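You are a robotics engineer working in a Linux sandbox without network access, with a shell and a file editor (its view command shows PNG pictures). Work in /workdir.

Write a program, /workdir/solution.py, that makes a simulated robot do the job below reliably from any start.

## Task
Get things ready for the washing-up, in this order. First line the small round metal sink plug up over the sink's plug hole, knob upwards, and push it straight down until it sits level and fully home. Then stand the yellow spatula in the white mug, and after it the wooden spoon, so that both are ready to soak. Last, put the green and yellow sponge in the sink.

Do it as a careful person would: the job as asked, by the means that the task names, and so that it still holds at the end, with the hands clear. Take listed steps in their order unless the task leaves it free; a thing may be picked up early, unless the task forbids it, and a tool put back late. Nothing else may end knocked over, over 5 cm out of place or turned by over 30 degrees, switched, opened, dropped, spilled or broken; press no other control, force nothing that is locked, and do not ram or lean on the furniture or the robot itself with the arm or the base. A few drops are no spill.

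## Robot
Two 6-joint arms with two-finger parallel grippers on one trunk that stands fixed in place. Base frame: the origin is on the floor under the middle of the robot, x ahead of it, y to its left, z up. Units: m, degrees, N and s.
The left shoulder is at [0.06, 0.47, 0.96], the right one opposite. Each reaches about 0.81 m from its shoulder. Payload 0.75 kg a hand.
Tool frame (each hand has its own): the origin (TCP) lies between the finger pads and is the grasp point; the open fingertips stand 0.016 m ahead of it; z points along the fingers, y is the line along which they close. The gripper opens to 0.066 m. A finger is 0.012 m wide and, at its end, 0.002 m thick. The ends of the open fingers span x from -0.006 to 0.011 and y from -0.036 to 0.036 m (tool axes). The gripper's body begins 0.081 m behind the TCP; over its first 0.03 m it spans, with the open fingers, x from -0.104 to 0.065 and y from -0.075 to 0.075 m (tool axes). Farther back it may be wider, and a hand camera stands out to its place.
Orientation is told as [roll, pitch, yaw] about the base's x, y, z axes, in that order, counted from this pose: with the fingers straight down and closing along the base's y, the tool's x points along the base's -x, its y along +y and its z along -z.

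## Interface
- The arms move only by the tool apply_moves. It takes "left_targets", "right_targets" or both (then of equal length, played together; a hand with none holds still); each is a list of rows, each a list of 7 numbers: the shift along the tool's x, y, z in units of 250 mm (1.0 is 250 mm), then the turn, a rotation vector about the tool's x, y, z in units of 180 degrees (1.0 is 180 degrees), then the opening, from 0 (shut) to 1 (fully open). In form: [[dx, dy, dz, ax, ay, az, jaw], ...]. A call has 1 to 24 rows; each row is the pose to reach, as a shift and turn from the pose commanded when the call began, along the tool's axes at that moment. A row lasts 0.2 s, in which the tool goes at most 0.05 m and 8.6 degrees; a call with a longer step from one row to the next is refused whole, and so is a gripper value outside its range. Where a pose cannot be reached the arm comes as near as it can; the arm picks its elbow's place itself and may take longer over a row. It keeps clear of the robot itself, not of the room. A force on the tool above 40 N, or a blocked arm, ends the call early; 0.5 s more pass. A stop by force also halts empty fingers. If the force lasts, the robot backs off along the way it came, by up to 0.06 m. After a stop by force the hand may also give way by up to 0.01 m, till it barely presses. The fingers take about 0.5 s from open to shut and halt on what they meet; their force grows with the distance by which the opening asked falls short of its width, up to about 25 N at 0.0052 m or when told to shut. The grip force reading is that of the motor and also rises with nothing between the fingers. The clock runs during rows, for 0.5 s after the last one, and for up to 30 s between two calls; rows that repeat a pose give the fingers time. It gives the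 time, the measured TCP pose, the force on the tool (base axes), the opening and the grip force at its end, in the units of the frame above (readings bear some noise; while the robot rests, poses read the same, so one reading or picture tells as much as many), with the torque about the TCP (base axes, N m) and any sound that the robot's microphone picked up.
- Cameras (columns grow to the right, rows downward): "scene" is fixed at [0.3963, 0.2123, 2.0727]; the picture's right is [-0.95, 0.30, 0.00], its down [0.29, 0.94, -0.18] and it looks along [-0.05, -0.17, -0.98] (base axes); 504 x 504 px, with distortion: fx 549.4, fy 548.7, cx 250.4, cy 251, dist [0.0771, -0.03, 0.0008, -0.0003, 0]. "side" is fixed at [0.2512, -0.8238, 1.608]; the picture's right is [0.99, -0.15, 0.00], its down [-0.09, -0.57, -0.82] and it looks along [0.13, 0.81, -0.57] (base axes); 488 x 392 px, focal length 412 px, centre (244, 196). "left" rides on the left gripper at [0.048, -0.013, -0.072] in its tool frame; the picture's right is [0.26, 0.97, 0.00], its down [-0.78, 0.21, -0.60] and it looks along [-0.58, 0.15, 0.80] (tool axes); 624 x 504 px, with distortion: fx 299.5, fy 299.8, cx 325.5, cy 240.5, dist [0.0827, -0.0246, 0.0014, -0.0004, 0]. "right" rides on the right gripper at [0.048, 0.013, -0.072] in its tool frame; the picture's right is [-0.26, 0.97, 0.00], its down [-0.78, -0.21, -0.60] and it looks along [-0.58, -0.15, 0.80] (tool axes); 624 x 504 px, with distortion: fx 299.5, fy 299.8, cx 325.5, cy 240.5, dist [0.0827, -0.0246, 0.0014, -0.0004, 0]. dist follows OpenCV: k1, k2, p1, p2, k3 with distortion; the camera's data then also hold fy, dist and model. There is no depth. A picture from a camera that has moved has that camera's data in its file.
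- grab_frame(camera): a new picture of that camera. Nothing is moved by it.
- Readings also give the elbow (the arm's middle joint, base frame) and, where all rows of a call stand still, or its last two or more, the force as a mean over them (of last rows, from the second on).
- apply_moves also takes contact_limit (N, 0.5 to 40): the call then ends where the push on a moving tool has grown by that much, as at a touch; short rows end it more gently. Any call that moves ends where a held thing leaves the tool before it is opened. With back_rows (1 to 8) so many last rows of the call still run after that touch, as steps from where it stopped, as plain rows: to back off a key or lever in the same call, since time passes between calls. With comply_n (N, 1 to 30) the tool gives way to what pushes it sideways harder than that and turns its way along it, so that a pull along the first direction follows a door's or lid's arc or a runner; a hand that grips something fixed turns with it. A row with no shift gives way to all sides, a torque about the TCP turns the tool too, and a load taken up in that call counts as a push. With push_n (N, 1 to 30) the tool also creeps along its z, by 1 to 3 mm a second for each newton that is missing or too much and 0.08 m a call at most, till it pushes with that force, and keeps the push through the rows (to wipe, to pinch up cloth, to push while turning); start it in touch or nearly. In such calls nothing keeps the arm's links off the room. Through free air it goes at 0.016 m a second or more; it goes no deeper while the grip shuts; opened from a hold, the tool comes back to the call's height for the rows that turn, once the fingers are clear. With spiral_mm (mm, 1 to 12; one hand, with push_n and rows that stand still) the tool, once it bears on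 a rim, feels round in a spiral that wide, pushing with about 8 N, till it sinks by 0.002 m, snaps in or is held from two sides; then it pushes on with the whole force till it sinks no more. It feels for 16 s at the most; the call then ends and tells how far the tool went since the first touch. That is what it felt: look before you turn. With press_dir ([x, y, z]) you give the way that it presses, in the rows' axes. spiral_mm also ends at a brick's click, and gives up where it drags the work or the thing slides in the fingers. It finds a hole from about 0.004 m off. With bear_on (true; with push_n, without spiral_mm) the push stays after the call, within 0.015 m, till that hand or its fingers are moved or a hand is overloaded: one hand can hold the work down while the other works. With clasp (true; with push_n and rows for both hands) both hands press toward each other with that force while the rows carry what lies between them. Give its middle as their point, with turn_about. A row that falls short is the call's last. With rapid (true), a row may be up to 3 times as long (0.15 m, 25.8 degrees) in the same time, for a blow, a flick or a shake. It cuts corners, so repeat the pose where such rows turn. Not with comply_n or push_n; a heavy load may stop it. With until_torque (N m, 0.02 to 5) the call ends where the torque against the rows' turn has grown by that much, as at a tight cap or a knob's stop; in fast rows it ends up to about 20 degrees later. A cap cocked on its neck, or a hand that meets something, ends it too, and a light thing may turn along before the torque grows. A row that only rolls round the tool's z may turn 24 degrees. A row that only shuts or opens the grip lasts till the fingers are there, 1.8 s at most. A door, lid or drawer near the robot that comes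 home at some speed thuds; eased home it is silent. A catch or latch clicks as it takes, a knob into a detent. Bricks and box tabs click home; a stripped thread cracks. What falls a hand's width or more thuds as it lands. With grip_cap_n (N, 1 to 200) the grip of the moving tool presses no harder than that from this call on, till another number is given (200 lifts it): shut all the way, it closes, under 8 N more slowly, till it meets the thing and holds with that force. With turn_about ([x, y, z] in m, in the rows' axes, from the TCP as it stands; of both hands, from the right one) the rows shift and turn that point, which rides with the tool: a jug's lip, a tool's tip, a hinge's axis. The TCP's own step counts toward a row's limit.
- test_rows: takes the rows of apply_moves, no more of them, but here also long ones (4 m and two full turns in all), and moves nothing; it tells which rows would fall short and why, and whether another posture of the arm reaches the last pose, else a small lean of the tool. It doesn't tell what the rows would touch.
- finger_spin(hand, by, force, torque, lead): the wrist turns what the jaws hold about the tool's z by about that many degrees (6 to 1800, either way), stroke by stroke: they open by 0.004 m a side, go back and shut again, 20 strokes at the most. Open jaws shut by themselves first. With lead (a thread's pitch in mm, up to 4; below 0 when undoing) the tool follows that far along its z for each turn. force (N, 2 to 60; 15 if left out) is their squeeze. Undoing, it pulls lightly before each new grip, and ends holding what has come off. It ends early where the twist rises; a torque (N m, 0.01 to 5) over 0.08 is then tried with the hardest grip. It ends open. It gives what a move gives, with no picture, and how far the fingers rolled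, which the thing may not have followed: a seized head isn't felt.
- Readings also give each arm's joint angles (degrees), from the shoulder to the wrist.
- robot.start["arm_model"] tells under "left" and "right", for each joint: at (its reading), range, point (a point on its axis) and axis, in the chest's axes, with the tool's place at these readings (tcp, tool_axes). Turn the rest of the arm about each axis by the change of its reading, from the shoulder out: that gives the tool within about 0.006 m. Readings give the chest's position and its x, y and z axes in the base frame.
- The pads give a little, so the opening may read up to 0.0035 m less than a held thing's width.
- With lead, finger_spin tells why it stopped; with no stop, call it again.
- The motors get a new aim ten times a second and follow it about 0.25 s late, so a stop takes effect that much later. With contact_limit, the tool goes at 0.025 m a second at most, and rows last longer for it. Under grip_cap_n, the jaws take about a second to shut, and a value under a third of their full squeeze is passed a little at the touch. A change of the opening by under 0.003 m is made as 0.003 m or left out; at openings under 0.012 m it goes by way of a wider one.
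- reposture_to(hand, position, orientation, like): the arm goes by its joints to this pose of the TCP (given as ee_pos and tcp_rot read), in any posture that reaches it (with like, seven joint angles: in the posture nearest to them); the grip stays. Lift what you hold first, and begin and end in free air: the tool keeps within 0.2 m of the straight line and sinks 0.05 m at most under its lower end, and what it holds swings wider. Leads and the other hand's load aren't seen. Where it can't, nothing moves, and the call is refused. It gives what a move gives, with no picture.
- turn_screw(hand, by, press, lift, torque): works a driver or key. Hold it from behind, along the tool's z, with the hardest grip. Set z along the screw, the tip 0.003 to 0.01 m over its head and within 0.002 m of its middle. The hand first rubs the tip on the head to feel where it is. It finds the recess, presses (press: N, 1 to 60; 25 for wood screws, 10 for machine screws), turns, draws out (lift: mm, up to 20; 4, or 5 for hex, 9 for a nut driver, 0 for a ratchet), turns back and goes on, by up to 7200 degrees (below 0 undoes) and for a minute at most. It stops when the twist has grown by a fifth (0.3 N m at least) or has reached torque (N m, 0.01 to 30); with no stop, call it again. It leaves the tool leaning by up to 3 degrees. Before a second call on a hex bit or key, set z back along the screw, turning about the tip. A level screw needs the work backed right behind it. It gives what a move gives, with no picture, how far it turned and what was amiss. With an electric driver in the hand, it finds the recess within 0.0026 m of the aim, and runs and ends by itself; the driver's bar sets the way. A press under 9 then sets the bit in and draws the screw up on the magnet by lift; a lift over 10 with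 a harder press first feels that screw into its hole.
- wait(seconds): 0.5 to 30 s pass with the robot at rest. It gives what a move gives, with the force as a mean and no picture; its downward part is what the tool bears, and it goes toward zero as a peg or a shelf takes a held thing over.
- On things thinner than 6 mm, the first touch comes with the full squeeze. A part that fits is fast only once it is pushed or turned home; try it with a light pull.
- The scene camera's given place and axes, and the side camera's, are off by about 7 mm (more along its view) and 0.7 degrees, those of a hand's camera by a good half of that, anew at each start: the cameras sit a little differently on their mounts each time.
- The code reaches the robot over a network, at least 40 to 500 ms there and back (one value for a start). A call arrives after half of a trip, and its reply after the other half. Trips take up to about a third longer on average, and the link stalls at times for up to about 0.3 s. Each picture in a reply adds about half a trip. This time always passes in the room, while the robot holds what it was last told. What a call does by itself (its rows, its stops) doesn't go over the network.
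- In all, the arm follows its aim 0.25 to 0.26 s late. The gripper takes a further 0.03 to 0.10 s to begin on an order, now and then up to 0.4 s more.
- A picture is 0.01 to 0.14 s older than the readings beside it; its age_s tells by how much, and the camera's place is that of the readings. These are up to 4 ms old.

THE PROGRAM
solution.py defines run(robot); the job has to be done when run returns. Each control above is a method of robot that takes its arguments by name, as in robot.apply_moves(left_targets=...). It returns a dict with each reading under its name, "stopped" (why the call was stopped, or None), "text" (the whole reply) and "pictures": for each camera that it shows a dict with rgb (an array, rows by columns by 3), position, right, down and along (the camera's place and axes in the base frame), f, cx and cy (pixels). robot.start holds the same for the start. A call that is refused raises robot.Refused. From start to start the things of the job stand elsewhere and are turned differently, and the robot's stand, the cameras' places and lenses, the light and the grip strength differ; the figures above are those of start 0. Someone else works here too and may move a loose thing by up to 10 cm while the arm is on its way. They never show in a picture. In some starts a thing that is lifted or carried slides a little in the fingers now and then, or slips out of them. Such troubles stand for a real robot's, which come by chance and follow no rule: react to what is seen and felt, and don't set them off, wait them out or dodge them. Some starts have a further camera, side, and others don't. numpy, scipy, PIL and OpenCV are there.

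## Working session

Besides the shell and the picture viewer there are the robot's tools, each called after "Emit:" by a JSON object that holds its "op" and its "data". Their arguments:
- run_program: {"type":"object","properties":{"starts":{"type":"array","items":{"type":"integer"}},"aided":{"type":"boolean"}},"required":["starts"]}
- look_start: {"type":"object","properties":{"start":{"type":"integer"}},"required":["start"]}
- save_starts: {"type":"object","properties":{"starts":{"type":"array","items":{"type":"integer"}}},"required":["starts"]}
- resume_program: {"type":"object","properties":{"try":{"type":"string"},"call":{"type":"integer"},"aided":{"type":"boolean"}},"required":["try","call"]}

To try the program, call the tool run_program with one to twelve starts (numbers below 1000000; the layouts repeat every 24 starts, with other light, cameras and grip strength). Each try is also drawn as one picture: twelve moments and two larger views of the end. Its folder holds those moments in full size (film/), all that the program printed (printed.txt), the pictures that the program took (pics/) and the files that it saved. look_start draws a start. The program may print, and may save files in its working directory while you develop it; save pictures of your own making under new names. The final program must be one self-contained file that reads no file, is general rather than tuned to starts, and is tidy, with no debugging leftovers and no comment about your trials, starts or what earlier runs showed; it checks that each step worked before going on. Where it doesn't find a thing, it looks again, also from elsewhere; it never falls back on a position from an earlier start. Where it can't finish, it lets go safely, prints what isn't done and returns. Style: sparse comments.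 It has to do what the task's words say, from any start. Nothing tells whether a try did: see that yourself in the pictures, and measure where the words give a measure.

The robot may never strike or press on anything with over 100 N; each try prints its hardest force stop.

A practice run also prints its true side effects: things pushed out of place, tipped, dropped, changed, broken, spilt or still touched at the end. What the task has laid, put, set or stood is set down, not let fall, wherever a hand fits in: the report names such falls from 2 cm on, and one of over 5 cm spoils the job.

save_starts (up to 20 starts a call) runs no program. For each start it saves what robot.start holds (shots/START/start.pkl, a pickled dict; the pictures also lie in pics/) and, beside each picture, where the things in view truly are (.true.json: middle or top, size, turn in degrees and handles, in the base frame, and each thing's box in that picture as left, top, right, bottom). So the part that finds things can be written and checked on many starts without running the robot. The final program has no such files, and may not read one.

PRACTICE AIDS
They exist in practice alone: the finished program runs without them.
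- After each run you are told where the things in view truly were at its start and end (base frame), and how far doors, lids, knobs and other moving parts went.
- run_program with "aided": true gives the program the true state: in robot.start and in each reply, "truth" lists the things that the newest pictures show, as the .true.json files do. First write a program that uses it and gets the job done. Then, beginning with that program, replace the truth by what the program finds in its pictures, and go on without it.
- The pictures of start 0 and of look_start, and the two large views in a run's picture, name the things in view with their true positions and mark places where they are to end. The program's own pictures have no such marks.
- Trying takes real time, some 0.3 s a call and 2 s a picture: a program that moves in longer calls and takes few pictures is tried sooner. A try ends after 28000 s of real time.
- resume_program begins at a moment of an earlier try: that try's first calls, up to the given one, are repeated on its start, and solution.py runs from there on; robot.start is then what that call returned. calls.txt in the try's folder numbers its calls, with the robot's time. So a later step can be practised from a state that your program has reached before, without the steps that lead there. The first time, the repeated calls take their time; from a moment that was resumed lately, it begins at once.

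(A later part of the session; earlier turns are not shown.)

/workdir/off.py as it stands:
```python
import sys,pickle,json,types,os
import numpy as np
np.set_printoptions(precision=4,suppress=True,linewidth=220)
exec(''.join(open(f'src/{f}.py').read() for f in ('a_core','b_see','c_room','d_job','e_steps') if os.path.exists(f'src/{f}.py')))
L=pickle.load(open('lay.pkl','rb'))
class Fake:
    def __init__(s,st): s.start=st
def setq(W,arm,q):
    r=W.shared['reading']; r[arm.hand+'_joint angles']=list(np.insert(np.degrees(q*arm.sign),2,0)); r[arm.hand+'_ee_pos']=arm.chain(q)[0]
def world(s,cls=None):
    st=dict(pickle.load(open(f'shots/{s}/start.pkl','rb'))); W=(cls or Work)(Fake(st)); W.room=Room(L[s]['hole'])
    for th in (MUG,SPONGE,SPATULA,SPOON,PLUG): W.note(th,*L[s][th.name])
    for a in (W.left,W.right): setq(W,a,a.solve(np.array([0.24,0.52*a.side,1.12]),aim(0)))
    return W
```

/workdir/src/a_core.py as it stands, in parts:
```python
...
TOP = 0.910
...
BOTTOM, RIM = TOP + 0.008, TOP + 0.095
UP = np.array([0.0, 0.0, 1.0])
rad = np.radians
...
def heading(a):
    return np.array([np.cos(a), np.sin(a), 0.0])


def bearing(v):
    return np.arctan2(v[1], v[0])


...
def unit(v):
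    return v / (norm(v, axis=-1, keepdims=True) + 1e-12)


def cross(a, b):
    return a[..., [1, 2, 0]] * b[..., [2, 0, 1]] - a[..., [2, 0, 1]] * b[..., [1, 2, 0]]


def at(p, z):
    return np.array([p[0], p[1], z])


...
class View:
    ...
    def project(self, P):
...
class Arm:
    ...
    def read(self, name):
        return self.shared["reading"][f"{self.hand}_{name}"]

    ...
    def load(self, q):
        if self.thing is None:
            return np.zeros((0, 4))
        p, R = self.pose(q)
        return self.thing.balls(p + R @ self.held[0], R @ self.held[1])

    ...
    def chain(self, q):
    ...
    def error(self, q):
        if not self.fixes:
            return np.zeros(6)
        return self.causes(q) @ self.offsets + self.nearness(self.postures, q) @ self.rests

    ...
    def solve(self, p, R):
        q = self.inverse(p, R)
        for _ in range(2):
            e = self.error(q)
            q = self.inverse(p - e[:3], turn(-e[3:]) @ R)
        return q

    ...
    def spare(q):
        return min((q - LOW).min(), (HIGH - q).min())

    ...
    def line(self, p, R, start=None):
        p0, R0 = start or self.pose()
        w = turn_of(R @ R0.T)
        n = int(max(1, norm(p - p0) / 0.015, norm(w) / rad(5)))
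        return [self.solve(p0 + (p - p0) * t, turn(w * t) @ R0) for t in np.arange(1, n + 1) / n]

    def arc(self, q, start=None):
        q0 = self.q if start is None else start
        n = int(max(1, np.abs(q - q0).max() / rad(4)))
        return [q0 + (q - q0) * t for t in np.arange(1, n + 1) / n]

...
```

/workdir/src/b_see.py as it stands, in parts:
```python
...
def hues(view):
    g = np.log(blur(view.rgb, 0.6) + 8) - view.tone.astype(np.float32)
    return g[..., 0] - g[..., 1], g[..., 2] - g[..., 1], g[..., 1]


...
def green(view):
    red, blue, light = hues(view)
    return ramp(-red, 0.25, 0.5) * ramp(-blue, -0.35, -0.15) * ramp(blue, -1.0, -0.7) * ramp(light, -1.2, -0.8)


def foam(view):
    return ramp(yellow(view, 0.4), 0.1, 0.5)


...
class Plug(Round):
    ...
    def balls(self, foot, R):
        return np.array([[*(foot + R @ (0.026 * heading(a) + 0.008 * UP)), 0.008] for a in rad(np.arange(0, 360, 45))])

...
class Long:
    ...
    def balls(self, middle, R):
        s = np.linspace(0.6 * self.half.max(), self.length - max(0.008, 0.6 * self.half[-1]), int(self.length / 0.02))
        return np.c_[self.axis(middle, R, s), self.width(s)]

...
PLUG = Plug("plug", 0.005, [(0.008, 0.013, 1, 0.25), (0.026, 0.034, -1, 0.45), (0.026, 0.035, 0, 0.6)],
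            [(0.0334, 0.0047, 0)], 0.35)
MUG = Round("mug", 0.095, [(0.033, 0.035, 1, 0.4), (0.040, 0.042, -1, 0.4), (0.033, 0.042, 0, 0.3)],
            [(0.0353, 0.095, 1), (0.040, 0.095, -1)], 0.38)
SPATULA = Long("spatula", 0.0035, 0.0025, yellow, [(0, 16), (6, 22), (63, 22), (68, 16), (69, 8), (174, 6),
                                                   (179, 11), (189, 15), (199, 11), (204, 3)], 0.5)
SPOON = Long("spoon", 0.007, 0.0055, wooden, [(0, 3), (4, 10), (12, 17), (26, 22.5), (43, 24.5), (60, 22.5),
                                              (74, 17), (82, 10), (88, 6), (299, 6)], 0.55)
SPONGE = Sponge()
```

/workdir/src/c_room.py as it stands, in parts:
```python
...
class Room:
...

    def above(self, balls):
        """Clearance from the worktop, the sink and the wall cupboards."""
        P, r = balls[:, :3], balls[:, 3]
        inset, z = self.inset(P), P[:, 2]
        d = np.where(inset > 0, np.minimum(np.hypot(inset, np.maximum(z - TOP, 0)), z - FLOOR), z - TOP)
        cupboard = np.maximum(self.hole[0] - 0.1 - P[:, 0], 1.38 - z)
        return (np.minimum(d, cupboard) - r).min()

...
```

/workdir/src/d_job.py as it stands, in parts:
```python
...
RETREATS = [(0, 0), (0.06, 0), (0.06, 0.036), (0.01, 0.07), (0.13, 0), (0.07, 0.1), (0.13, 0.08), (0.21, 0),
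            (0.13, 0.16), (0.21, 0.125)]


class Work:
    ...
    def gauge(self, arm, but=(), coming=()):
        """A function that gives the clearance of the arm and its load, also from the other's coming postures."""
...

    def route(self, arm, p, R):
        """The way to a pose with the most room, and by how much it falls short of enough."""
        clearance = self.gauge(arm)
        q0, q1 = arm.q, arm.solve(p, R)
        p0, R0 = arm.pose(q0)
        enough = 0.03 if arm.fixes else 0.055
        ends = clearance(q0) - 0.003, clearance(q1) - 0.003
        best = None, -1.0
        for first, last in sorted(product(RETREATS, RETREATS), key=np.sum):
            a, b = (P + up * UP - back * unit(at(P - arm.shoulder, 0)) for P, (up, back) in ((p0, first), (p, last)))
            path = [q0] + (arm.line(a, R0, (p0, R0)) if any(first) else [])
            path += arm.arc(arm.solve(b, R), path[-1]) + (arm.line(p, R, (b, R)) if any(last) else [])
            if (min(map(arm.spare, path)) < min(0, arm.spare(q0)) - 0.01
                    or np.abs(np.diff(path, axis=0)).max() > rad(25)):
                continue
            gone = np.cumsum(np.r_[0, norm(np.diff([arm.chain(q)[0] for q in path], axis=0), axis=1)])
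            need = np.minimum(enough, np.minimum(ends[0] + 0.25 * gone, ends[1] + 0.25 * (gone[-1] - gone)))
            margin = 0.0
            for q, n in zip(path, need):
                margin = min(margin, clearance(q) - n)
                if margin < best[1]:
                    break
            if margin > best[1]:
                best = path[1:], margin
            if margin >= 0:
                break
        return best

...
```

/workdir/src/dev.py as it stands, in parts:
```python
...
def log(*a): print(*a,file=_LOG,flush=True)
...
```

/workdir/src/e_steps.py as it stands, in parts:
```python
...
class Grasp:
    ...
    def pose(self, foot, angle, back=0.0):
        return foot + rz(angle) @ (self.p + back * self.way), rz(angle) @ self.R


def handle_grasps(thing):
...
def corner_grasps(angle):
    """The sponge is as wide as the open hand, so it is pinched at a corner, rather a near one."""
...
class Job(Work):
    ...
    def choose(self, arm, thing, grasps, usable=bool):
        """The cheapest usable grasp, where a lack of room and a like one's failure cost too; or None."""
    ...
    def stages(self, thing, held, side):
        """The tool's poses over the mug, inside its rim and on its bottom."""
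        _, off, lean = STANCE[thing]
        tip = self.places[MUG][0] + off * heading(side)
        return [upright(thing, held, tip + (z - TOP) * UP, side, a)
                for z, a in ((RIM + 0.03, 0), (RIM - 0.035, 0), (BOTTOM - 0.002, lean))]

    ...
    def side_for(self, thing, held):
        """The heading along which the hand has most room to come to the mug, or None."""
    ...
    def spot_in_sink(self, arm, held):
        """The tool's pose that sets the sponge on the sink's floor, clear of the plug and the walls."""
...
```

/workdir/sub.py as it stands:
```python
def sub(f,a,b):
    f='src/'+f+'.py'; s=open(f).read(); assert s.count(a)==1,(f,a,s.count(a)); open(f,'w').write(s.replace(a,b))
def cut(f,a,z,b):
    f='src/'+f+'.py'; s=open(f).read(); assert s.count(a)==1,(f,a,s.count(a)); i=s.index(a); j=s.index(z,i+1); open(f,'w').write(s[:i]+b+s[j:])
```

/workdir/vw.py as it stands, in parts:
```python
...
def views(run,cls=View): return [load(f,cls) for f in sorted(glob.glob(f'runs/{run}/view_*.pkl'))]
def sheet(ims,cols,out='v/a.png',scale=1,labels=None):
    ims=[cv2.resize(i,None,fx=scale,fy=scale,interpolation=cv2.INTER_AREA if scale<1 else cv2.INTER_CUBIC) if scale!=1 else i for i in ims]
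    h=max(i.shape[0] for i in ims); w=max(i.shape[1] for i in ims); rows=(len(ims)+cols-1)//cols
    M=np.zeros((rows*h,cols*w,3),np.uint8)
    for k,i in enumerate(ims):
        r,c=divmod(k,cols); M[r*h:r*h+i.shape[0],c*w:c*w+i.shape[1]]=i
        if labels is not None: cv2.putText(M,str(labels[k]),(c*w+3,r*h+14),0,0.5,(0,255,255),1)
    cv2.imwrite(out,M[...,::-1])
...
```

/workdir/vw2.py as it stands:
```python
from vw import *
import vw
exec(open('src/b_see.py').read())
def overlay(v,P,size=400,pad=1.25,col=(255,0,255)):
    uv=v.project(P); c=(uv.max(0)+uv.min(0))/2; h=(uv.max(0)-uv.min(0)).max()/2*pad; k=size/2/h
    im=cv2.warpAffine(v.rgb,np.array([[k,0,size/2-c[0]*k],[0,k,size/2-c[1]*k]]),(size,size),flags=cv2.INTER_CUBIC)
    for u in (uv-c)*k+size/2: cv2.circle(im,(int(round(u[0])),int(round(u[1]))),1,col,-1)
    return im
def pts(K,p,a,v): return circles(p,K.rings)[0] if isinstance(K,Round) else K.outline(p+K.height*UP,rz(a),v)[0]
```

```bash
cd /workdir && cat > y2.py <<'EOF'
from off import *
import time
def carry(s,thing):
    W=world(s,Job); W.room.loose.pop(PLUG)
    for a in (W.left,W.right): a.fixes=[1]; a.error=lambda q:np.zeros(6)
    arm=W.right if thing is SPONGE else W.left
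    mug=W.places[MUG][0]
    if thing is not SPATULA:
        lean=bearing(mug-W.left.shoulder)+rad(28); up=unit(np.cos(rad(33))*UP+np.sin(rad(33))*heading(lean)); tip=at(mug,BOTTOM)-0.028*heading(lean)
        z=unit(cross(cross(UP,up),up)); W.room.loose[SPATULA]=np.array([[x,y,r+0.008,h-0.015,h+0.015] for x,y,h,r in SPATULA.balls(tip+up*0.102,np.c_[-up,cross(up,z),z]) if h>RIM]); W.leaning=lean
    if thing is SPONGE:
        up=unit(np.cos(rad(18))*UP-np.sin(rad(18))*heading(lean)); tip=at(mug,BOTTOM); z=unit(cross(cross(UP,up),up))
        W.room.loose[SPOON]=np.array([[x,y,r+0.008,h-0.015,h+0.015] for x,y,h,r in SPOON.balls(tip+up*0.15,np.c_[-up,cross(up,z),z]) if h>RIM])
        g=W.choose(arm,SPONGE,corner_grasps(W.places[SPONGE][1]),lambda g:W.spot_in_sink(arm,g.held))
    else: g=W.choose(arm,thing,handle_grasps(thing),lambda g:W.side_for(thing,g.held) is not None)
    if g is None: return None
    p,R=g.pose(*W.places[thing]); setq(W,arm,arm.solve(p+0.045*UP,R)); W.room.loose.pop(thing); arm.thing,arm.held,arm.jaw=thing,g.held,0; W.shared['reading'][arm.hand+'_width']=0.012
    if thing is SPONGE: P,E=W.spot_in_sink(arm,arm.held); P=P+0.04*UP
    else: P,E=W.stages(thing,arm.held,W.side_for(thing,arm.held))[0]
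    return W,arm,P,E
if __name__=='__main__':
  for thing in (SPATULA,SPOON,SPONGE):
    for s in range(24):
        c=carry(s,thing)
        if c is None: print(s,None); continue
        W,arm,P,E=c; t=time.process_time(); path,m=W.route(arm,P,E); t=time.process_time()-t
        M=np.array([arm.load(q)[:,:3].mean(0) for q in [arm.q]+path]); e=M[:,0]-W.room.hole[0]+0.35; h=M[:,2]-TOP
        idx=np.linspace(0,len(M)-1,7).astype(int)
        print(thing.name[:5],'%2d'%s,'m %3.0f'%(m*1000),'n',len(path),'%.1fs'%t,'minedge %3.0f'%(e.min()*1000),' '.join('%3.0f/%3.0f'%(e[i]*1000,h[i]*1000) for i in idx))
EOF
python3 y2.py
```

```text
spatu  0 m   0 n 77 0.6s minedge  56 134/ 49  83/124 157/153 188/191 187/223 187/255 229/230
spatu  1 m   0 n 45 0.1s minedge 160 160/ 49 175/124 200/162 210/193 216/229 218/265 218/230
spatu  2 m   0 n 53 0.2s minedge 142 142/ 49 142/178 175/206 196/228 211/248 227/272 238/230
spatu  3 m   0 n 27 0.2s minedge 128 128/ 49 142/ 86 167/164 179/252 179/347 205/295 238/230
spatu  4 m   0 n 86 0.8s minedge  99 161/ 49 141/ 90 176/151 164/223 129/282 102/348 214/230
spatu  5 m   0 n 76 0.3s minedge  60 138/ 48  87/123 160/150 199/186 214/217 232/253 252/230
spatu  6 m   0 n 22 0.1s minedge  80 113/ 49  88/ 93 118/106 170/139 195/192 188/290 214/230
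spatu  7 m   0 n 84 0.7s minedge  57 129/ 49  84/127 138/158 161/199 159/237 156/277 245/230
spatu  8 m   0 n 64 0.2s minedge 121 121/ 49 154/ 79 180/129 184/183 174/229 154/283 227/230
spatu  9 m   0 n 30 0.2s minedge 134 134/ 49 134/130 152/177 197/188 234/221 250/276 250/230
spatu 10 m   0 n 25 0.1s minedge 143 143/ 49 143/108 170/118 200/153 221/209 221/274 248/230
spatu 11 m   0 n 76 0.4s minedge  51 127/ 49  79/122 158/147 203/186 218/219 229/255 241/230
spatu 12 m   0 n 73 0.4s minedge  98 127/ 49 136/119 179/145 194/180 189/215 183/252 210/230
spatu 13 m   0 n 51 0.1s minedge 101 101/ 49 124/129 162/170 186/202 207/234 226/266 238/230
spatu 14 m   0 n 24 0.1s minedge 148 182/ 48 148/108 170/106 192/138 196/202 163/290 187/230
spatu 15 m   0 n 81 0.7s minedge 123 211/ 49 133/121 161/141 182/175 189/226 170/277 219/230
spatu 16 m   0 n 27 0.2s minedge 148 148/ 48 160/ 85 182/164 192/253 192/347 220/295 256/230
spatu 17 m   0 n 26 0.2s minedge 127 149/ 49 155/ 91 161/156 149/274 132/347 151/295 175/230
spatu 18 m   0 n 77 0.7s minedge  62 127/ 49  73/179 136/193 175/217 189/240 194/265 232/230
spatu 19 m   0 n 76 0.6s minedge  39 127/ 49  65/123 142/150 185/186 199/218 207/253 252/230
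spatu 20 m   0 n 47 0.2s minedge  95 163/ 49 119/ 83 172/141 207/189 230/230 245/269 249/230
spatu 21 m   0 n 70 0.3s minedge  76 127/ 49 109/ 70 159/104 193/148 210/195 216/250 241/230
spatu 22 m   0 n 33 0.3s minedge 144 202/ 49 172/107 193/129 204/179 178/260 160/282 209/230
spatu 23 m   0 n 77 0.5s minedge  34  97/ 49  46/179 114/191 160/214 182/237 197/263 210/230
spoon  0 m   0 n 21 0.0s minedge  57  57/ 52  82/ 81 118/133 143/184 169/266 178/338 210/278
spoon  1 m   0 n 79 0.6s minedge -17  38/ 52  -4/181  50/188  91/208 117/233 132/261 199/278
spoon  2 m   0 n 21 0.0s minedge  57  57/ 52  84/ 81 122/133 149/184 177/266 187/338 219/278
spoon  3 m   0 n 82 0.7s minedge  -3  38/ 52  10/181  67/188 112/208 137/233 154/263 219/278
spoon  4 m   0 n 22 0.1s minedge  57  57/ 52  82/ 79 115/128 144/192 160/250 170/338 196/278
spoon  5 m   0 n 21 0.0s minedge  33  33/ 52  61/ 72 100/113 128/155 158/226 173/288 233/278
spoon  6 m   0 n 23 0.0s minedge  92  92/ 52 101/ 74 115/112 130/160 141/219 145/288 196/278
spoon  7 m   0 n 21 0.1s minedge  36  36/ 52  67/ 79 112/130 144/181 179/265 195/338 226/278
spoon  8 m   0 n 22 0.0s minedge  57  57/ 52  73/ 72  99/111 124/164 140/212 152/288 208/278
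spoon  9 m   0 n 75 0.4s minedge -11  42/ 52   1/180  77/181 135/197 180/222 208/246 231/278
spoon 10 m   0 n 22 0.1s minedge  35  35/ 52  68/ 79 112/128 153/192 178/250 198/338 229/278
spoon 11 m   0 n 21 0.0s minedge  57  57/ 52  79/ 73 111/114 135/156 160/226 171/288 223/278
spoon 12 m   0 n 78 0.6s minedge -42  50/ 52 -42/182  24/181  81/194 123/216 159/243 192/278
spoon 13 m   0 n 71 0.5s minedge  57 116/ 52  62/183 114/199 150/226 165/253 165/275 219/278
spoon 14 m   0 n 21 0.0s minedge  57  57/ 52  70/ 73  91/114 105/156 120/226 123/288 169/278
spoon 15 m   0 n 23 0.0s minedge  57  57/ 52  85/ 80 123/126 157/185 185/256 202/338 202/278
spoon 16 m   0 n 21 0.1s minedge  28  28/ 52  64/ 77 115/127 151/179 188/264 205/338 237/278
spoon 17 m   0 n 25 0.0s minedge  57  57/ 52  81/ 87 105/131 127/184 145/247 157/319 158/278
spoon 18 m   0 n 21 0.0s minedge  57  57/ 52  84/ 81 122/134 148/184 173/267 180/338 213/278
spoon 19 m   0 n 21 0.1s minedge  60  60/ 52  92/ 79 135/131 164/183 192/266 199/338 233/278
spoon 20 m   0 n 84 0.8s minedge  45 110/ 52  66/131 108/164 133/209 145/261 154/319 230/278
spoon 21 m   0 n 21 0.0s minedge  49  49/ 52  72/ 73 106/114 131/155 159/225 173/288 223/278
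spoon 22 m   0 n 24 0.0s minedge  35  35/ 52  74/ 90 112/136 147/194 175/262 192/338 192/278
spoon 23 m   0 n 30 0.1s minedge  90 136/ 52  98/ 68 130/111 151/168 153/229 134/280 191/278
spong  0 m   0 n 51 0.2s minedge  45  45/ 61  65/121 110/110 150/ 91 194/ 59 231/ 21 235/-114
spong  1 m  -1 n 32 1.0s minedge  43  43/ 61  43/136  43/211  81/250 166/171 229/ 57 265/-114
spong  2 m   0 n 34 0.2s minedge  51  51/ 61  60/123 114/120 168/ 93 208/ 55 235/-17 235/-114
spong  3 m   0 n 55 0.3s minedge  40  40/ 61  67/117 111/102 154/ 80 198/ 54 240/ 24 250/-114
spong  4 m   0 n 57 0.3s minedge  63  63/ 61  87/111 134/ 85 173/ 62 212/ 39 243/ 20 250/-114
spong  5 m  -0 n 54 1.5s minedge  12  42/ 61  42/119  98/105 153/ 84 204/ 56 246/ 21 250/-114
spong  6 m   0 n 59 0.4s minedge  50  50/ 61  55/187 106/144 153/100 198/ 60 242/ 23 250/-114
spong  7 m   0 n 28 0.1s minedge  48  48/ 61  84/ 79 134/ 82 183/ 64 219/ 35 235/-33 235/-114
spong  8 m   0 n 49 0.2s minedge  44  44/ 61  70/117 115/101 160/ 79 204/ 52 245/ 20 250/-114
spong  9 m   0 n 30 0.1s minedge  45  45/ 61 108/ 82 164/ 84 206/ 66 230/ 33 235/-33 235/-114
spong 10 m   0 n 36 0.1s minedge  48  48/ 61  99/ 70 147/ 68 188/ 55 220/ 34 235/-17 235/-114
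spong 11 m   0 n 58 0.5s minedge  52  52/ 61  57/187 108/145 156/101 197/ 63 241/ 24 250/-114
spong 12 m   0 n 26 0.1s minedge  61  61/ 61 108/ 75 152/ 74 200/ 54 229/ 25 235/-33 235/-114
spong 13 m   0 n 29 0.1s minedge  63  63/ 61 109/ 72 161/ 72 202/ 57 229/ 30 235/-33 235/-114
spong 14 m   0 n 33 0.2s minedge  37  37/ 61  37/136  37/226  70/249 160/154 216/ 45 250/-114
spong 15 m   0 n 40 0.2s minedge  44  44/ 61  56/119 103/103 156/ 77 203/ 49 250/ -0 250/-114
spong 16 m   0 n 58 0.4s minedge  53  53/ 61  58/188 109/149 155/105 192/ 66 228/ 24 235/-114
spong 17 m   0 n 33 0.2s minedge  42  42/ 61  57/126 109/123 156/101 211/ 50 235/-17 235/-114
spong 18 m   0 n 53 0.3s minedge  41  41/ 61  65/113 112/ 93 158/ 69 203/ 44 245/ 19 250/-114
spong 19 m  -4 n 31 1.1s minedge  56  56/ 61  56/136  56/211  75/259 159/175 224/ 58 265/-114
spong 20 m  -2 n 61 1.7s minedge  -9  50/ 61  -3/132  39/123  94/100 158/ 68 229/ 30 250/-114
spong 21 m   0 n 53 0.3s minedge  50  50/ 61  71/115 111/ 96 153/ 73 198/ 48 245/ 20 250/-114
spong 22 m   0 n 50 0.4s minedge  23  45/ 61  38/119  77/106 131/ 82 185/ 54 243/ 21 250/-114
spong 23 m   0 n 24 0.1s minedge  57  57/ 61  72/123 131/118 183/ 89 220/ 37 235/-34 235/-114
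```

```bash
cd /workdir && python3 - <<'EOF'
from sub import *
sub('c_room',"""    def above(self, balls):""","""    def exposure(self, P):
        \"\"\"Grows with the length of a way that a load goes high, or near the worktop's open edges.\"\"\"
        inward = np.minimum(P[:, 0] - self.hole[0] + 0.35, self.hole[1] + 0.62 - P[:, 1])
        height = np.maximum(P[:, 2] - TOP, 0)
        return (0.01 + 0.05 * height + 1 / (1 + np.exp(inward / (0.008 + 0.1 * height)))).sum()

    def above(self, balls):""")
sub('d_job',"""            (0.13, 0.16), (0.21, 0.125)]
""","""            (0.13, 0.16), (0.21, 0.125), (0.025, 0), (0.025, -0.05), (0.07, -0.06), (0.13, -0.07)]
""")
cut('d_job',"    def route(self, arm, p, R):","            gone = np.cumsum","""    def ways(self, arm, p, R):
        \"\"\"Paths of joint angles to a pose: the shorter first, or with a load the less exposed.\"\"\"
        q0 = arm.q
        p0, R0 = arm.pose(q0)
        starts, ends = [], []
        for up, back in RETREATS:
            a, b = (P + up * UP - back * unit(at(P - arm.shoulder, 0)) for P in (p0, p))
            starts.append((up + abs(back), [q0] + (arm.line(a, R0, (p0, R0)) if up else [])))
            ends.append((up + abs(back), [arm.solve(b, R)] + (arm.line(p, R, (b, R)) if up else [])))
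        rated = []
        for (first, start), (last, end) in product(starts, ends):
            path = start + arm.arc(end[0], start[-1]) + end[1:]
            if (min(map(arm.spare, path)) > min(0, arm.spare(q0)) - 0.01
                    and np.abs(np.diff(path, axis=0)).max() < rad(25)):
                load = arm.thing and np.array([P + E @ arm.held[0] for P, E in map(arm.pose, path)])
                rated.append((self.room.exposure(load) if arm.thing else first + last, path))
        return [path for _, path in sorted(rated, key=lambda r: r[0])]

    def route(self, arm, p, R):
        \"\"\"The first way to a pose with enough room, else the roomiest, and by how much it falls short.\"\"\"
        clearance = self.gauge(arm)
        enough = 0.03 if arm.fixes else 0.055
        ends = clearance(arm.q) - 0.003, clearance(arm.solve(p, R)) - 0.003
        best = None, -1.0
        for path in self.ways(arm, p, R):
""")
sub('d_job',"""            if margin > best[1]:
                best = path[1:], margin
            if margin >= 0:
""","""            if margin > best[1] + 0.002:
                best = path[1:], margin
            if best[1] > -0.002:
""")
sub('d_job',"""                if margin < best[1]:
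""","""                if margin < best[1] + 0.002:
""")
EOF
sed -n '/def ways/,/def travel/p' src/d_job.py; python3 y2.py
```

```text
    def ways(self, arm, p, R):
        """Paths of joint angles to a pose: the shorter first, or with a load the less exposed."""
        q0 = arm.q
        p0, R0 = arm.pose(q0)
        starts, ends = [], []
        for up, back in RETREATS:
            a, b = (P + up * UP - back * unit(at(P - arm.shoulder, 0)) for P in (p0, p))
            starts.append((up + abs(back), [q0] + (arm.line(a, R0, (p0, R0)) if up else [])))
            ends.append((up + abs(back), [arm.solve(b, R)] + (arm.line(p, R, (b, R)) if up else [])))
        rated = []
        for (first, start), (last, end) in product(starts, ends):
            path = start + arm.arc(end[0], start[-1]) + end[1:]
            if (min(map(arm.spare, path)) > min(0, arm.spare(q0)) - 0.01
                    and np.abs(np.diff(path, axis=0)).max() < rad(25)):
                load = arm.thing and np.array([P + E @ arm.held[0] for P, E in map(arm.pose, path)])
                rated.append((self.room.exposure(load) if arm.thing else first + last, path))
        return [path for _, path in sorted(rated, key=lambda r: r[0])]

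    def route(self, arm, p, R):
        """The first way to a pose with enough room, else the roomiest, and by how much it falls short."""
        clearance = self.gauge(arm)
        enough = 0.03 if arm.fixes else 0.055
        ends = clearance(arm.q) - 0.003, clearance(arm.solve(p, R)) - 0.003
        best = None, -1.0
        for path in self.ways(arm, p, R):
            gone = np.cumsum(np.r_[0, norm(np.diff([arm.chain(q)[0] for q in path], axis=0), axis=1)])
            need = np.minimum(enough, np.minimum(ends[0] + 0.25 * gone, ends[1] + 0.25 * (gone[-1] - gone)))
            margin = 0.0
            for q, n in zip(path, need):
                margin = min(margin, clearance(q) - n)
                if margin < best[1] + 0.002:
                    break
            if margin > best[1] + 0.002:
                best = path[1:], margin
            if best[1] > -0.002:
                break
        return best

    def travel(self, arm, p, R, tol=None):
spatu  0 m   0 n 77 1.2s minedge  56 134/ 49  83/124 157/153 188/191 187/223 187/255 229/230
spatu  1 m  -2 n 44 0.7s minedge 125 160/ 49 146/124 186/156 218/185 237/208 253/233 218/230
spatu  2 m  -1 n 50 0.9s minedge 109 142/ 49 129/128 160/164 185/200 204/230 224/264 238/230
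spatu  3 m  -0 n 27 0.6s minedge 126 128/ 49 127/ 83 140/123 154/179 159/277 187/273 238/230
spatu  4 m   0 n 86 1.3s minedge  99 161/ 49 141/ 90 176/151 164/223 129/282 102/348 214/230
spatu  5 m  -1 n 72 0.7s minedge  60 138/ 48  87/122 157/141 197/168 214/193 228/218 252/230
spatu  6 m  -0 n 22 0.3s minedge 113 113/ 49 113/108 150/111 188/149 202/200 188/290 214/230
spatu  7 m   0 n 84 1.4s minedge  57 129/ 49  84/127 138/158 161/199 159/237 156/277 245/230
spatu  8 m   0 n 63 0.9s minedge  67 121/ 49 101/ 69 158/108 190/153 204/203 204/251 227/230
spatu  9 m   0 n 25 0.4s minedge 134 134/ 49 142/ 88 159/127 173/190 174/275 200/273 250/230
spatu 10 m   0 n 22 0.3s minedge 143 143/ 49 156/ 79 186/110 214/164 224/216 216/290 248/230
spatu 11 m   0 n 75 0.9s minedge  74 127/ 49 118/ 78 168/127 180/177 172/225 166/274 241/230
spatu 12 m   0 n 73 1.0s minedge  98 127/ 49 136/119 179/145 194/180 189/215 183/252 210/230
spatu 13 m   0 n 52 0.7s minedge 101 101/ 49 165/127 186/165 194/198 198/227 203/264 238/230
spatu 14 m  -1 n 24 0.3s minedge 163 182/ 48 182/108 194/108 206/141 202/204 163/290 187/230
spatu 15 m   0 n 81 1.4s minedge 123 211/ 49 133/121 161/141 182/175 189/226 170/277 219/230
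spatu 16 m   0 n 27 0.6s minedge 146 148/ 48 146/ 83 156/125 167/181 169/278 200/273 256/230
spatu 17 m   0 n 30 0.6s minedge 149 149/ 49 149/130 169/178 213/196 231/243 206/288 175/230
spatu 18 m  -2 n 77 1.3s minedge  46 127/ 49  68/123 131/148 170/183 184/218 192/255 232/230
spatu 19 m   0 n 76 1.2s minedge  39 127/ 49  65/123 142/150 185/186 199/218 207/253 252/230
spatu 20 m   0 n 46 0.7s minedge  95 163/ 49 122/ 83 184/140 228/182 256/211 278/238 249/230
spatu 21 m   0 n 70 0.9s minedge  76 127/ 49 109/ 70 159/104 193/148 210/195 216/250 241/230
spatu 22 m   0 n 33 0.6s minedge 112 202/ 49 146/ 92 141/113 191/133 225/197 207/264 209/230
spatu 23 m  -1 n 73 1.0s minedge  97  97/ 49 115/183 161/205 184/230 185/251 179/270 210/230
spoon  0 m   0 n 21 0.4s minedge  57  57/ 52  82/ 81 118/133 143/184 169/266 178/338 210/278
spoon  1 m   0 n 86 1.1s minedge  13  38/ 52  41/145  68/200  77/267  74/331  66/398 199/278
spoon  2 m   0 n 21 0.4s minedge  57  57/ 52  84/ 81 122/133 149/184 177/266 187/338 219/278
spoon  3 m   0 n 94 1.2s minedge  38  38/ 52  75/160 110/238 123/323 123/403 119/488 219/278
spoon  4 m  -1 n 22 0.3s minedge  57  57/ 52  74/ 69 100/105 125/158 138/209 146/288 196/278
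spoon  5 m   0 n 21 0.3s minedge  33  33/ 52  61/ 72 100/113 128/155 158/226 173/288 233/278
spoon  6 m   0 n 23 0.3s minedge  92  92/ 52 101/ 74 115/112 130/160 141/219 145/288 196/278
spoon  7 m   0 n 21 0.4s minedge  36  36/ 52  67/ 79 112/130 144/181 179/265 195/338 226/278
spoon  8 m  -1 n 23 0.4s minedge  57  57/ 52  85/ 79 122/125 159/184 189/256 208/338 208/278
spoon  9 m   0 n 78 0.6s minedge  42  42/ 52  78/131 122/171 146/221 154/272 154/325 231/278
spoon 10 m  -1 n 22 0.3s minedge  35  35/ 52  60/ 70  96/108 130/161 150/210 167/288 229/278
spoon 11 m   0 n 21 0.3s minedge  57  57/ 52  79/ 73 111/114 135/156 160/226 171/288 223/278
spoon 12 m   0 n 85 1.1s minedge  29  50/ 52  54/147  76/205  82/268  79/331  76/398 192/278
spoon 13 m   0 n 71 0.9s minedge  57 116/ 52  62/183 114/199 150/226 165/253 165/275 219/278
spoon 14 m  -1 n 24 0.3s minedge  57  57/ 52  86/ 89 115/135 140/193 159/261 169/338 169/278
spoon 15 m   0 n 23 0.4s minedge  57  57/ 52  85/ 80 123/126 157/185 185/256 202/338 202/278
spoon 16 m   0 n 21 0.3s minedge  28  28/ 52  64/ 77 115/127 151/179 188/264 205/338 237/278
spoon 17 m   0 n 25 0.4s minedge  57  57/ 52  81/ 87 105/131 127/184 145/247 157/319 158/278
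spoon 18 m   0 n 28 0.4s minedge  57  57/ 52  78/110 104/182 148/191 178/213 204/258 213/278
spoon 19 m   0 n 21 0.4s minedge  60  60/ 52  92/ 79 135/131 164/183 192/266 199/338 233/278
spoon 20 m   0 n 84 1.5s minedge  45 110/ 52  66/131 108/164 133/209 145/261 154/319 230/278
spoon 21 m   0 n 21 0.3s minedge  49  49/ 52  72/ 73 106/114 131/155 159/225 173/288 223/278
spoon 22 m   0 n 21 0.3s minedge  35  35/ 52  57/ 72  90/112 113/154 137/225 147/288 192/278
spoon 23 m  -1 n 25 0.3s minedge 136 136/ 52 165/112 193/168 205/230 196/288 168/331 191/278
spong  0 m  -1 n 50 0.6s minedge  45  45/ 61 111/ 83 144/ 74 178/ 58 206/ 41 232/ 19 235/-114
spong  1 m  -1 n 32 0.8s minedge  43  43/ 61  43/136  43/211  81/250 166/171 229/ 57 265/-114
spong  2 m  -1 n 30 0.4s minedge  51  51/ 61  98/ 74 144/ 72 187/ 57 223/ 30 235/-33 235/-114
spong  3 m   0 n 57 0.8s minedge  40  40/ 61 103/125 145/101 180/ 75 214/ 47 243/ 22 250/-114
spong  4 m   0 n 58 0.8s minedge  63  63/ 61 123/122 163/ 89 197/ 59 221/ 37 245/ 19 250/-114
spong  5 m  -1 n 53 0.5s minedge  42  42/ 61 108/ 79 151/ 63 189/ 47 221/ 33 247/ 18 250/-114
spong  6 m  -2 n 57 0.9s minedge  50  50/ 61 106/121 148/ 86 181/ 58 215/ 34 244/ 19 250/-114
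spong  7 m   0 n 26 0.4s minedge  48  48/ 61 101/ 87 145/ 80 200/ 48 238/  3 267/-55 235/-114
spong  8 m   0 n 51 0.8s minedge  44  44/ 61 104/127 146/102 181/ 76 217/ 46 246/ 19 250/-114
spong  9 m   0 n 30 0.3s minedge  45  45/ 61 108/ 82 164/ 84 206/ 66 230/ 33 235/-33 235/-114
spong 10 m   0 n 36 0.4s minedge  48  48/ 61  99/ 70 147/ 68 188/ 55 220/ 34 235/-17 235/-114
spong 11 m   0 n 56 0.9s minedge  52  52/ 61 109/121 147/ 90 184/ 59 215/ 37 244/ 20 250/-114
spong 12 m  -2 n 26 0.3s minedge  61  61/ 61 114/ 71 165/ 63 220/ 31 253/ -9 273/-61 235/-114
spong 13 m   0 n 29 0.3s minedge  63  63/ 61 109/ 72 161/ 72 202/ 57 229/ 30 235/-33 235/-114
spong 14 m  -1 n 29 0.6s minedge  37  37/ 61  64/119  97/191 149/140 196/ 72 232/-12 250/-114
spong 15 m   0 n 41 0.7s minedge  44  44/ 61  78/131 121/106 166/ 76 212/ 45 250/ -0 250/-114
spong 16 m  -1 n 56 0.7s minedge  53  53/ 61 107/122 145/ 93 181/ 62 207/ 38 230/ 20 235/-114
spong 17 m  -2 n 29 0.4s minedge  42  42/ 61  94/ 87 142/ 79 190/ 52 233/  5 268/-59 235/-114
spong 18 m   0 n 55 0.8s minedge  41  41/ 61  98/123 139/ 95 176/ 67 211/ 42 243/ 21 250/-114
spong 19 m  -3 n 25 1.4s minedge  56  56/ 61  91/108 133/119 177/ 84 216/ 36 245/-22 265/-114
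spong 20 m  -2 n 57 0.9s minedge  50  50/ 61  98/122 138/ 91 172/ 63 208/ 38 242/ 20 250/-114
spong 21 m   0 n 56 1.0s minedge  50  50/ 61 110/124 144/ 98 180/ 69 211/ 44 243/ 21 250/-114
spong 22 m   0 n 51 0.9s minedge  45  45/ 61  91/126 129/ 98 165/ 71 207/ 43 245/ 19 250/-114
spong 23 m   0 n 20 0.3s minedge  57  57/ 61 106/ 86 149/ 80 197/ 50 222/ 14 235/-33 235/-114
```

```bash
cd /workdir && python3 - <<'EOF'
from sub import *
sub('d_job',"""                load = arm.thing and np.array([P + E @ arm.held[0] for P, E in map(arm.pose, path)])
                rated.append((self.room.exposure(load) if arm.thing else first + last, path))
""","""                cost = first + last
                if arm.thing:
                    poses = [arm.chain(q)[:2] for q in path]
                    cost = self.room.exposure(np.array([P + E @ arm.held[0] + offset for P, E in poses]))
                rated.append((cost, path))
""")
sub('d_job',"""        p0, R0 = arm.pose(q0)
        starts, ends = [], []
""","""        p0, R0 = arm.pose(q0)
        starts, ends, offset = [], [], arm.error(q0)[:3]
""")
EOF
awk '/choose sponge/{f=1} f' runs/037_start60/log.txt | sed -n 30,62p | cut -c1-150
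cat > y3.py <<'EOF'
from vw2 import *
V=views('037_start60'); print(len(V))
s=V[57]; r=V[59]
uv=s.project(np.array([0.503,-0.148,0.772])).astype(int); 
c=lambda im:cv2.resize(im[uv[1]-50:uv[1]+50,uv[0]-50:uv[0]+50],(400,400),interpolation=cv2.INTER_CUBIC)
g3=lambda a:np.repeat((a*255).astype(np.uint8)[...,None],3,2)
sheet([c(s.rgb),c(g3(green(s))),c(g3(foam(s))),cv2.resize(r.rgb,(400,323)),cv2.resize(g3(green(r)),(400,323)),cv2.resize(g3(foam(r)),(400,323))],3)
red,blue,light=hues(s); print(s.tone,[a[uv[1]-3:uv[1]+4,uv[0]-3:uv[0]+4].mean() for a in (red,blue,light)],s.rgb[uv[1],uv[0]])
EOF
python3 y3.py
```

```text
    mv r 295.2 n 1 to [ 0.3111 -0.3257  0.9458] err [-1.1 -0.1 -0.4] 0.4 q [ 27 -20 135   9  46 -20] F [2 0 8] w 0.0658 
    mv r 296.4 n 1 to [ 0.3129 -0.3244  0.9331] err [ 0.6  1.1 -0.1] 0.3 q [ 27 -18 136  10  43 -20] F [ 2 -2  7] w 0.0658 
   grip right (0,) -> 0.0077 force 17.4
    mv r 305.0 n 3 to [ 0.3133 -0.3247  0.9779] err [ 0.5 -0.3  1.4] 0.6 q [ 27 -22 130   8  52 -18] F [ 2  0 -9] w 0.0077 
   pick => True
   route right margin 0.000
    mv r 308.8 n 26 to [ 0.5306 -0.1982  0.8045] err [ 1.2 -3.   0.3] 0.4 q [ 23  48  65  23  67 -92] F [1 1 5] w 0.0076 
    mv r 310.5 n 2 to [ 0.5281 -0.1936  0.7631] err [-1.3  1.6 -1.1] 0.3 q [ 24  52  67  24  61 -93] F [-2 -1  5] w 0.0076 
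    mv r 314.2 n 6 to [ 0.5318 -0.1957  0.8656] err [ 2.3 -0.4  1.4] 0.4 q [ 23  43  62  22  73 -89] F [-1  0 -8] w 0.0656 
   route right margin 0.000
    mv r 318.5 n 19 to [ 0.2369 -0.5209  1.1219] err [-3.1 -0.9  1.9] 0.5 q [-15 -32 107   1 105 -12] F [ 8 -1  5] w 0.0656 
      TRUE sponge (0.503, -0.148, 0.756) None None
  view 54 scene
   search sponge 0.58 [ 0.5037 -0.1561  0.74  ] 156
   search sponge 0.00 [ 0.4287 -0.2791  0.74  ] -3
   search sponge 0.59 [ 0.5037 -0.1441  0.74  ] 158
   spot => FAILED
  view 55 scene
   search sponge 0.58 [ 0.5037 -0.1561  0.74  ] 156
   search sponge 0.00 [ 0.4287 -0.2791  0.74  ] -3
   search sponge 0.59 [ 0.5037 -0.1441  0.74  ] 157
   spot => FAILED
   search sponge 0.14 [ 0.3417 -0.6756  0.91  ] 150
   search sponge 0.33 [0.5337 0.0594 0.91  ] 153
   search sponge 0.56 [0.5337 0.0594 0.91  ] 164
   search sponge 0.58 [ 0.5037 -0.1566  0.74  ] 156
   search sponge 0.00 [ 0.4287 -0.3636  0.74  ] -3
   search sponge 0.59 [ 0.5037 -0.1446  0.74  ] 158
   spot => FAILED
   route right margin 0.000
    mv r 330.3 n 18 to [ 0.3287 -0.0397  1.1284] err [-0.5  0.2  4. ] 0.8 q [58 26 41  2 98  3] F [ -6 -12  -5] w 0.0656 
  view 56 right t 331.5  fixed True tcp [ 0.3285 -0.0395  1.1275] innov [-0.2  0.1 -0.9] [-0.  0.  0.]
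   search sponge 0.29 [ 0.3927 -0.1326  0.91  ] 158
60
[4.3771 4.242  4.045 ] [np.float32(-0.4694536), np.float32(-0.18859622), np.float32(0.29353955)] [59 86 55]
```

View /workdir/v/a.png

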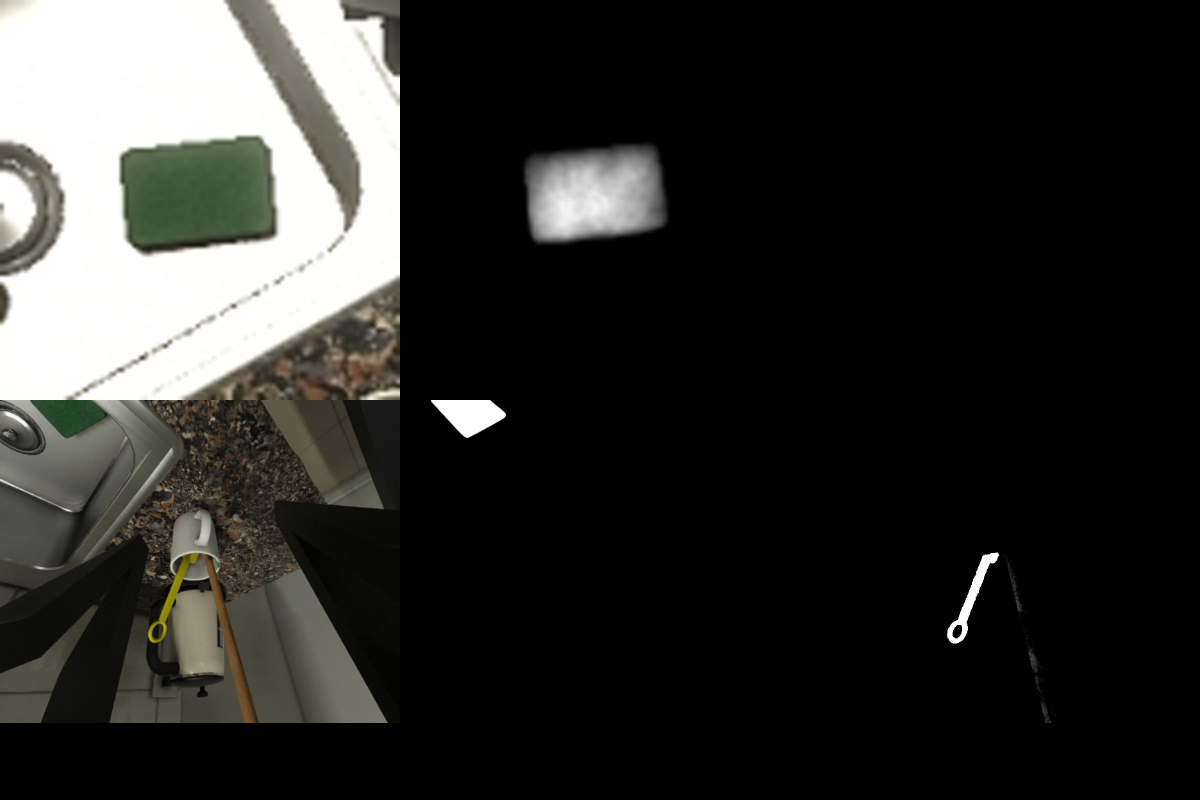

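```bash
cd /workdir && cat > y4.py <<'EOF'
from vw2 import *
import re
out=[]
for run in sorted(glob.glob('runs/03[0-9]_*')):
    fs=sorted(glob.glob(run+'/view_*.pkl'))
    if not fs: continue
    txt=open(run+'/log.txt').read(); T=[np.array(eval(x)) for x in re.findall(r'TRUE sponge \(([^)]*)\)',txt)]
    h=re.findall(r'TRUE kitchen sink plug hole \(([^)]*)\)',txt)
    if not T or not h: continue
    hole=np.array(eval(h[0]))
    sc=[int(x) for x in re.findall(r'view (\d+) scene',txt)]
    for k,t in ((sc[1],T[0]),(sc[-1],T[-1])):
        v=load(fs[k]); red,blue,light=hues(v); uv=v.project(t+[0,0,0.016]).astype(int)
        m=lambda a:np.median(a[uv[1]-6:uv[1]+7,uv[0]-6:uv[0]+7])
        # cupboard colour
        c=v.project(hole+[0.0,0.3,0.75]).astype(int); c=np.clip(c,7,496); mc=lambda a:np.median(a[c[1]-6:c[1]+7,c[0]-6:c[0]+7])
        out.append([m(red),m(blue),m(light),t[2],mc(red),mc(blue),mc(light)])
out=np.array(out); ok=out[:,0]<-0.1
print(len(out),ok.sum()); print('sponge',np.percentile(out[ok,:3],[0,2,10,50,90,98,100],axis=0).T); print('cupboard',np.percentile(out[:,4:],[0,2,10,50,90,98,100],axis=0).T)
EOF
python3 y4.py
```

```text
96 96
sponge [[-0.7113 -0.7005 -0.6773 -0.6011 -0.4617 -0.2051 -0.1214]
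 [-0.3179 -0.3121 -0.3001 -0.2548 -0.1705  0.0236  0.1168]
 [-0.2981 -0.2042  0.1763  0.3181  0.4258  0.4469  0.4573]]
cupboard [[-0.2288 -0.2234 -0.2171 -0.2037 -0.1506 -0.0764 -0.029 ]
 [-0.0455 -0.0418 -0.0322 -0.011   0.0246  0.0773  0.1092]
 [-0.8568 -0.2178  0.2364  0.4823  0.6592  0.7342  0.7993]]
```

```bash
cd /workdir && cat >> y4.py <<'EOF'
ims=[];lab=[];i=0
for run in sorted(glob.glob('runs/03[0-9]_*')):
    fs=sorted(glob.glob(run+'/view_*.pkl'))
    if not fs: continue
    txt=open(run+'/log.txt').read(); T=[np.array(eval(x)) for x in re.findall(r'TRUE sponge \(([^)]*)\)',txt)]
    if not T or 'TRUE kitchen' not in txt: continue
    sc=[int(x) for x in re.findall(r'view (\d+) scene',txt)]
    for k,t in ((sc[1],T[0]),(sc[-1],T[-1])):
        if out[i,0]>-0.48:
            v=load(fs[k]); uv=v.project(t+[0,0,0.016]).astype(int)
            ims.append(cv2.resize(v.rgb[uv[1]-40:uv[1]+40,uv[0]-40:uv[0]+40],(160,160),interpolation=cv2.INTER_CUBIC)); lab.append('%s %.2f'%(run[-2:],out[i,0]))
            print(run,k,out[i,:3])
        i+=1
sheet(ims,6,labels=lab)
EOF
python3 y4.py | tail -14
```

```text
runs/030_start13 44 [-0.4693 -0.1767  0.3445]
runs/030_start22 5 [-0.2144  0.0144 -0.2981]
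runs/030_start22 82 [-0.4227 -0.1203  0.3925]
runs/032_start0 45 [-0.4541 -0.1714  0.3173]
runs/032_start17 59 [-0.4705 -0.192   0.3108]
runs/032_start22 5 [-0.3119 -0.0676 -0.2337]
runs/032_start22 46 [-0.4271 -0.1211  0.3925]
runs/032_start8 52 [-0.4723 -0.1825  0.2639]
runs/033_start46 45 [-0.3986 -0.1321  0.3733]
runs/036_start50 5 [-0.1214  0.1168  0.0895]
runs/036_start56 42 [-0.4743 -0.1863  0.3006]
runs/037_start60 58 [-0.4537 -0.1797  0.2933]
runs/037_start62 5 [-0.1215  0.1066 -0.201 ]
runs/037_start63 43 [-0.4439 -0.1558  0.3604]
```

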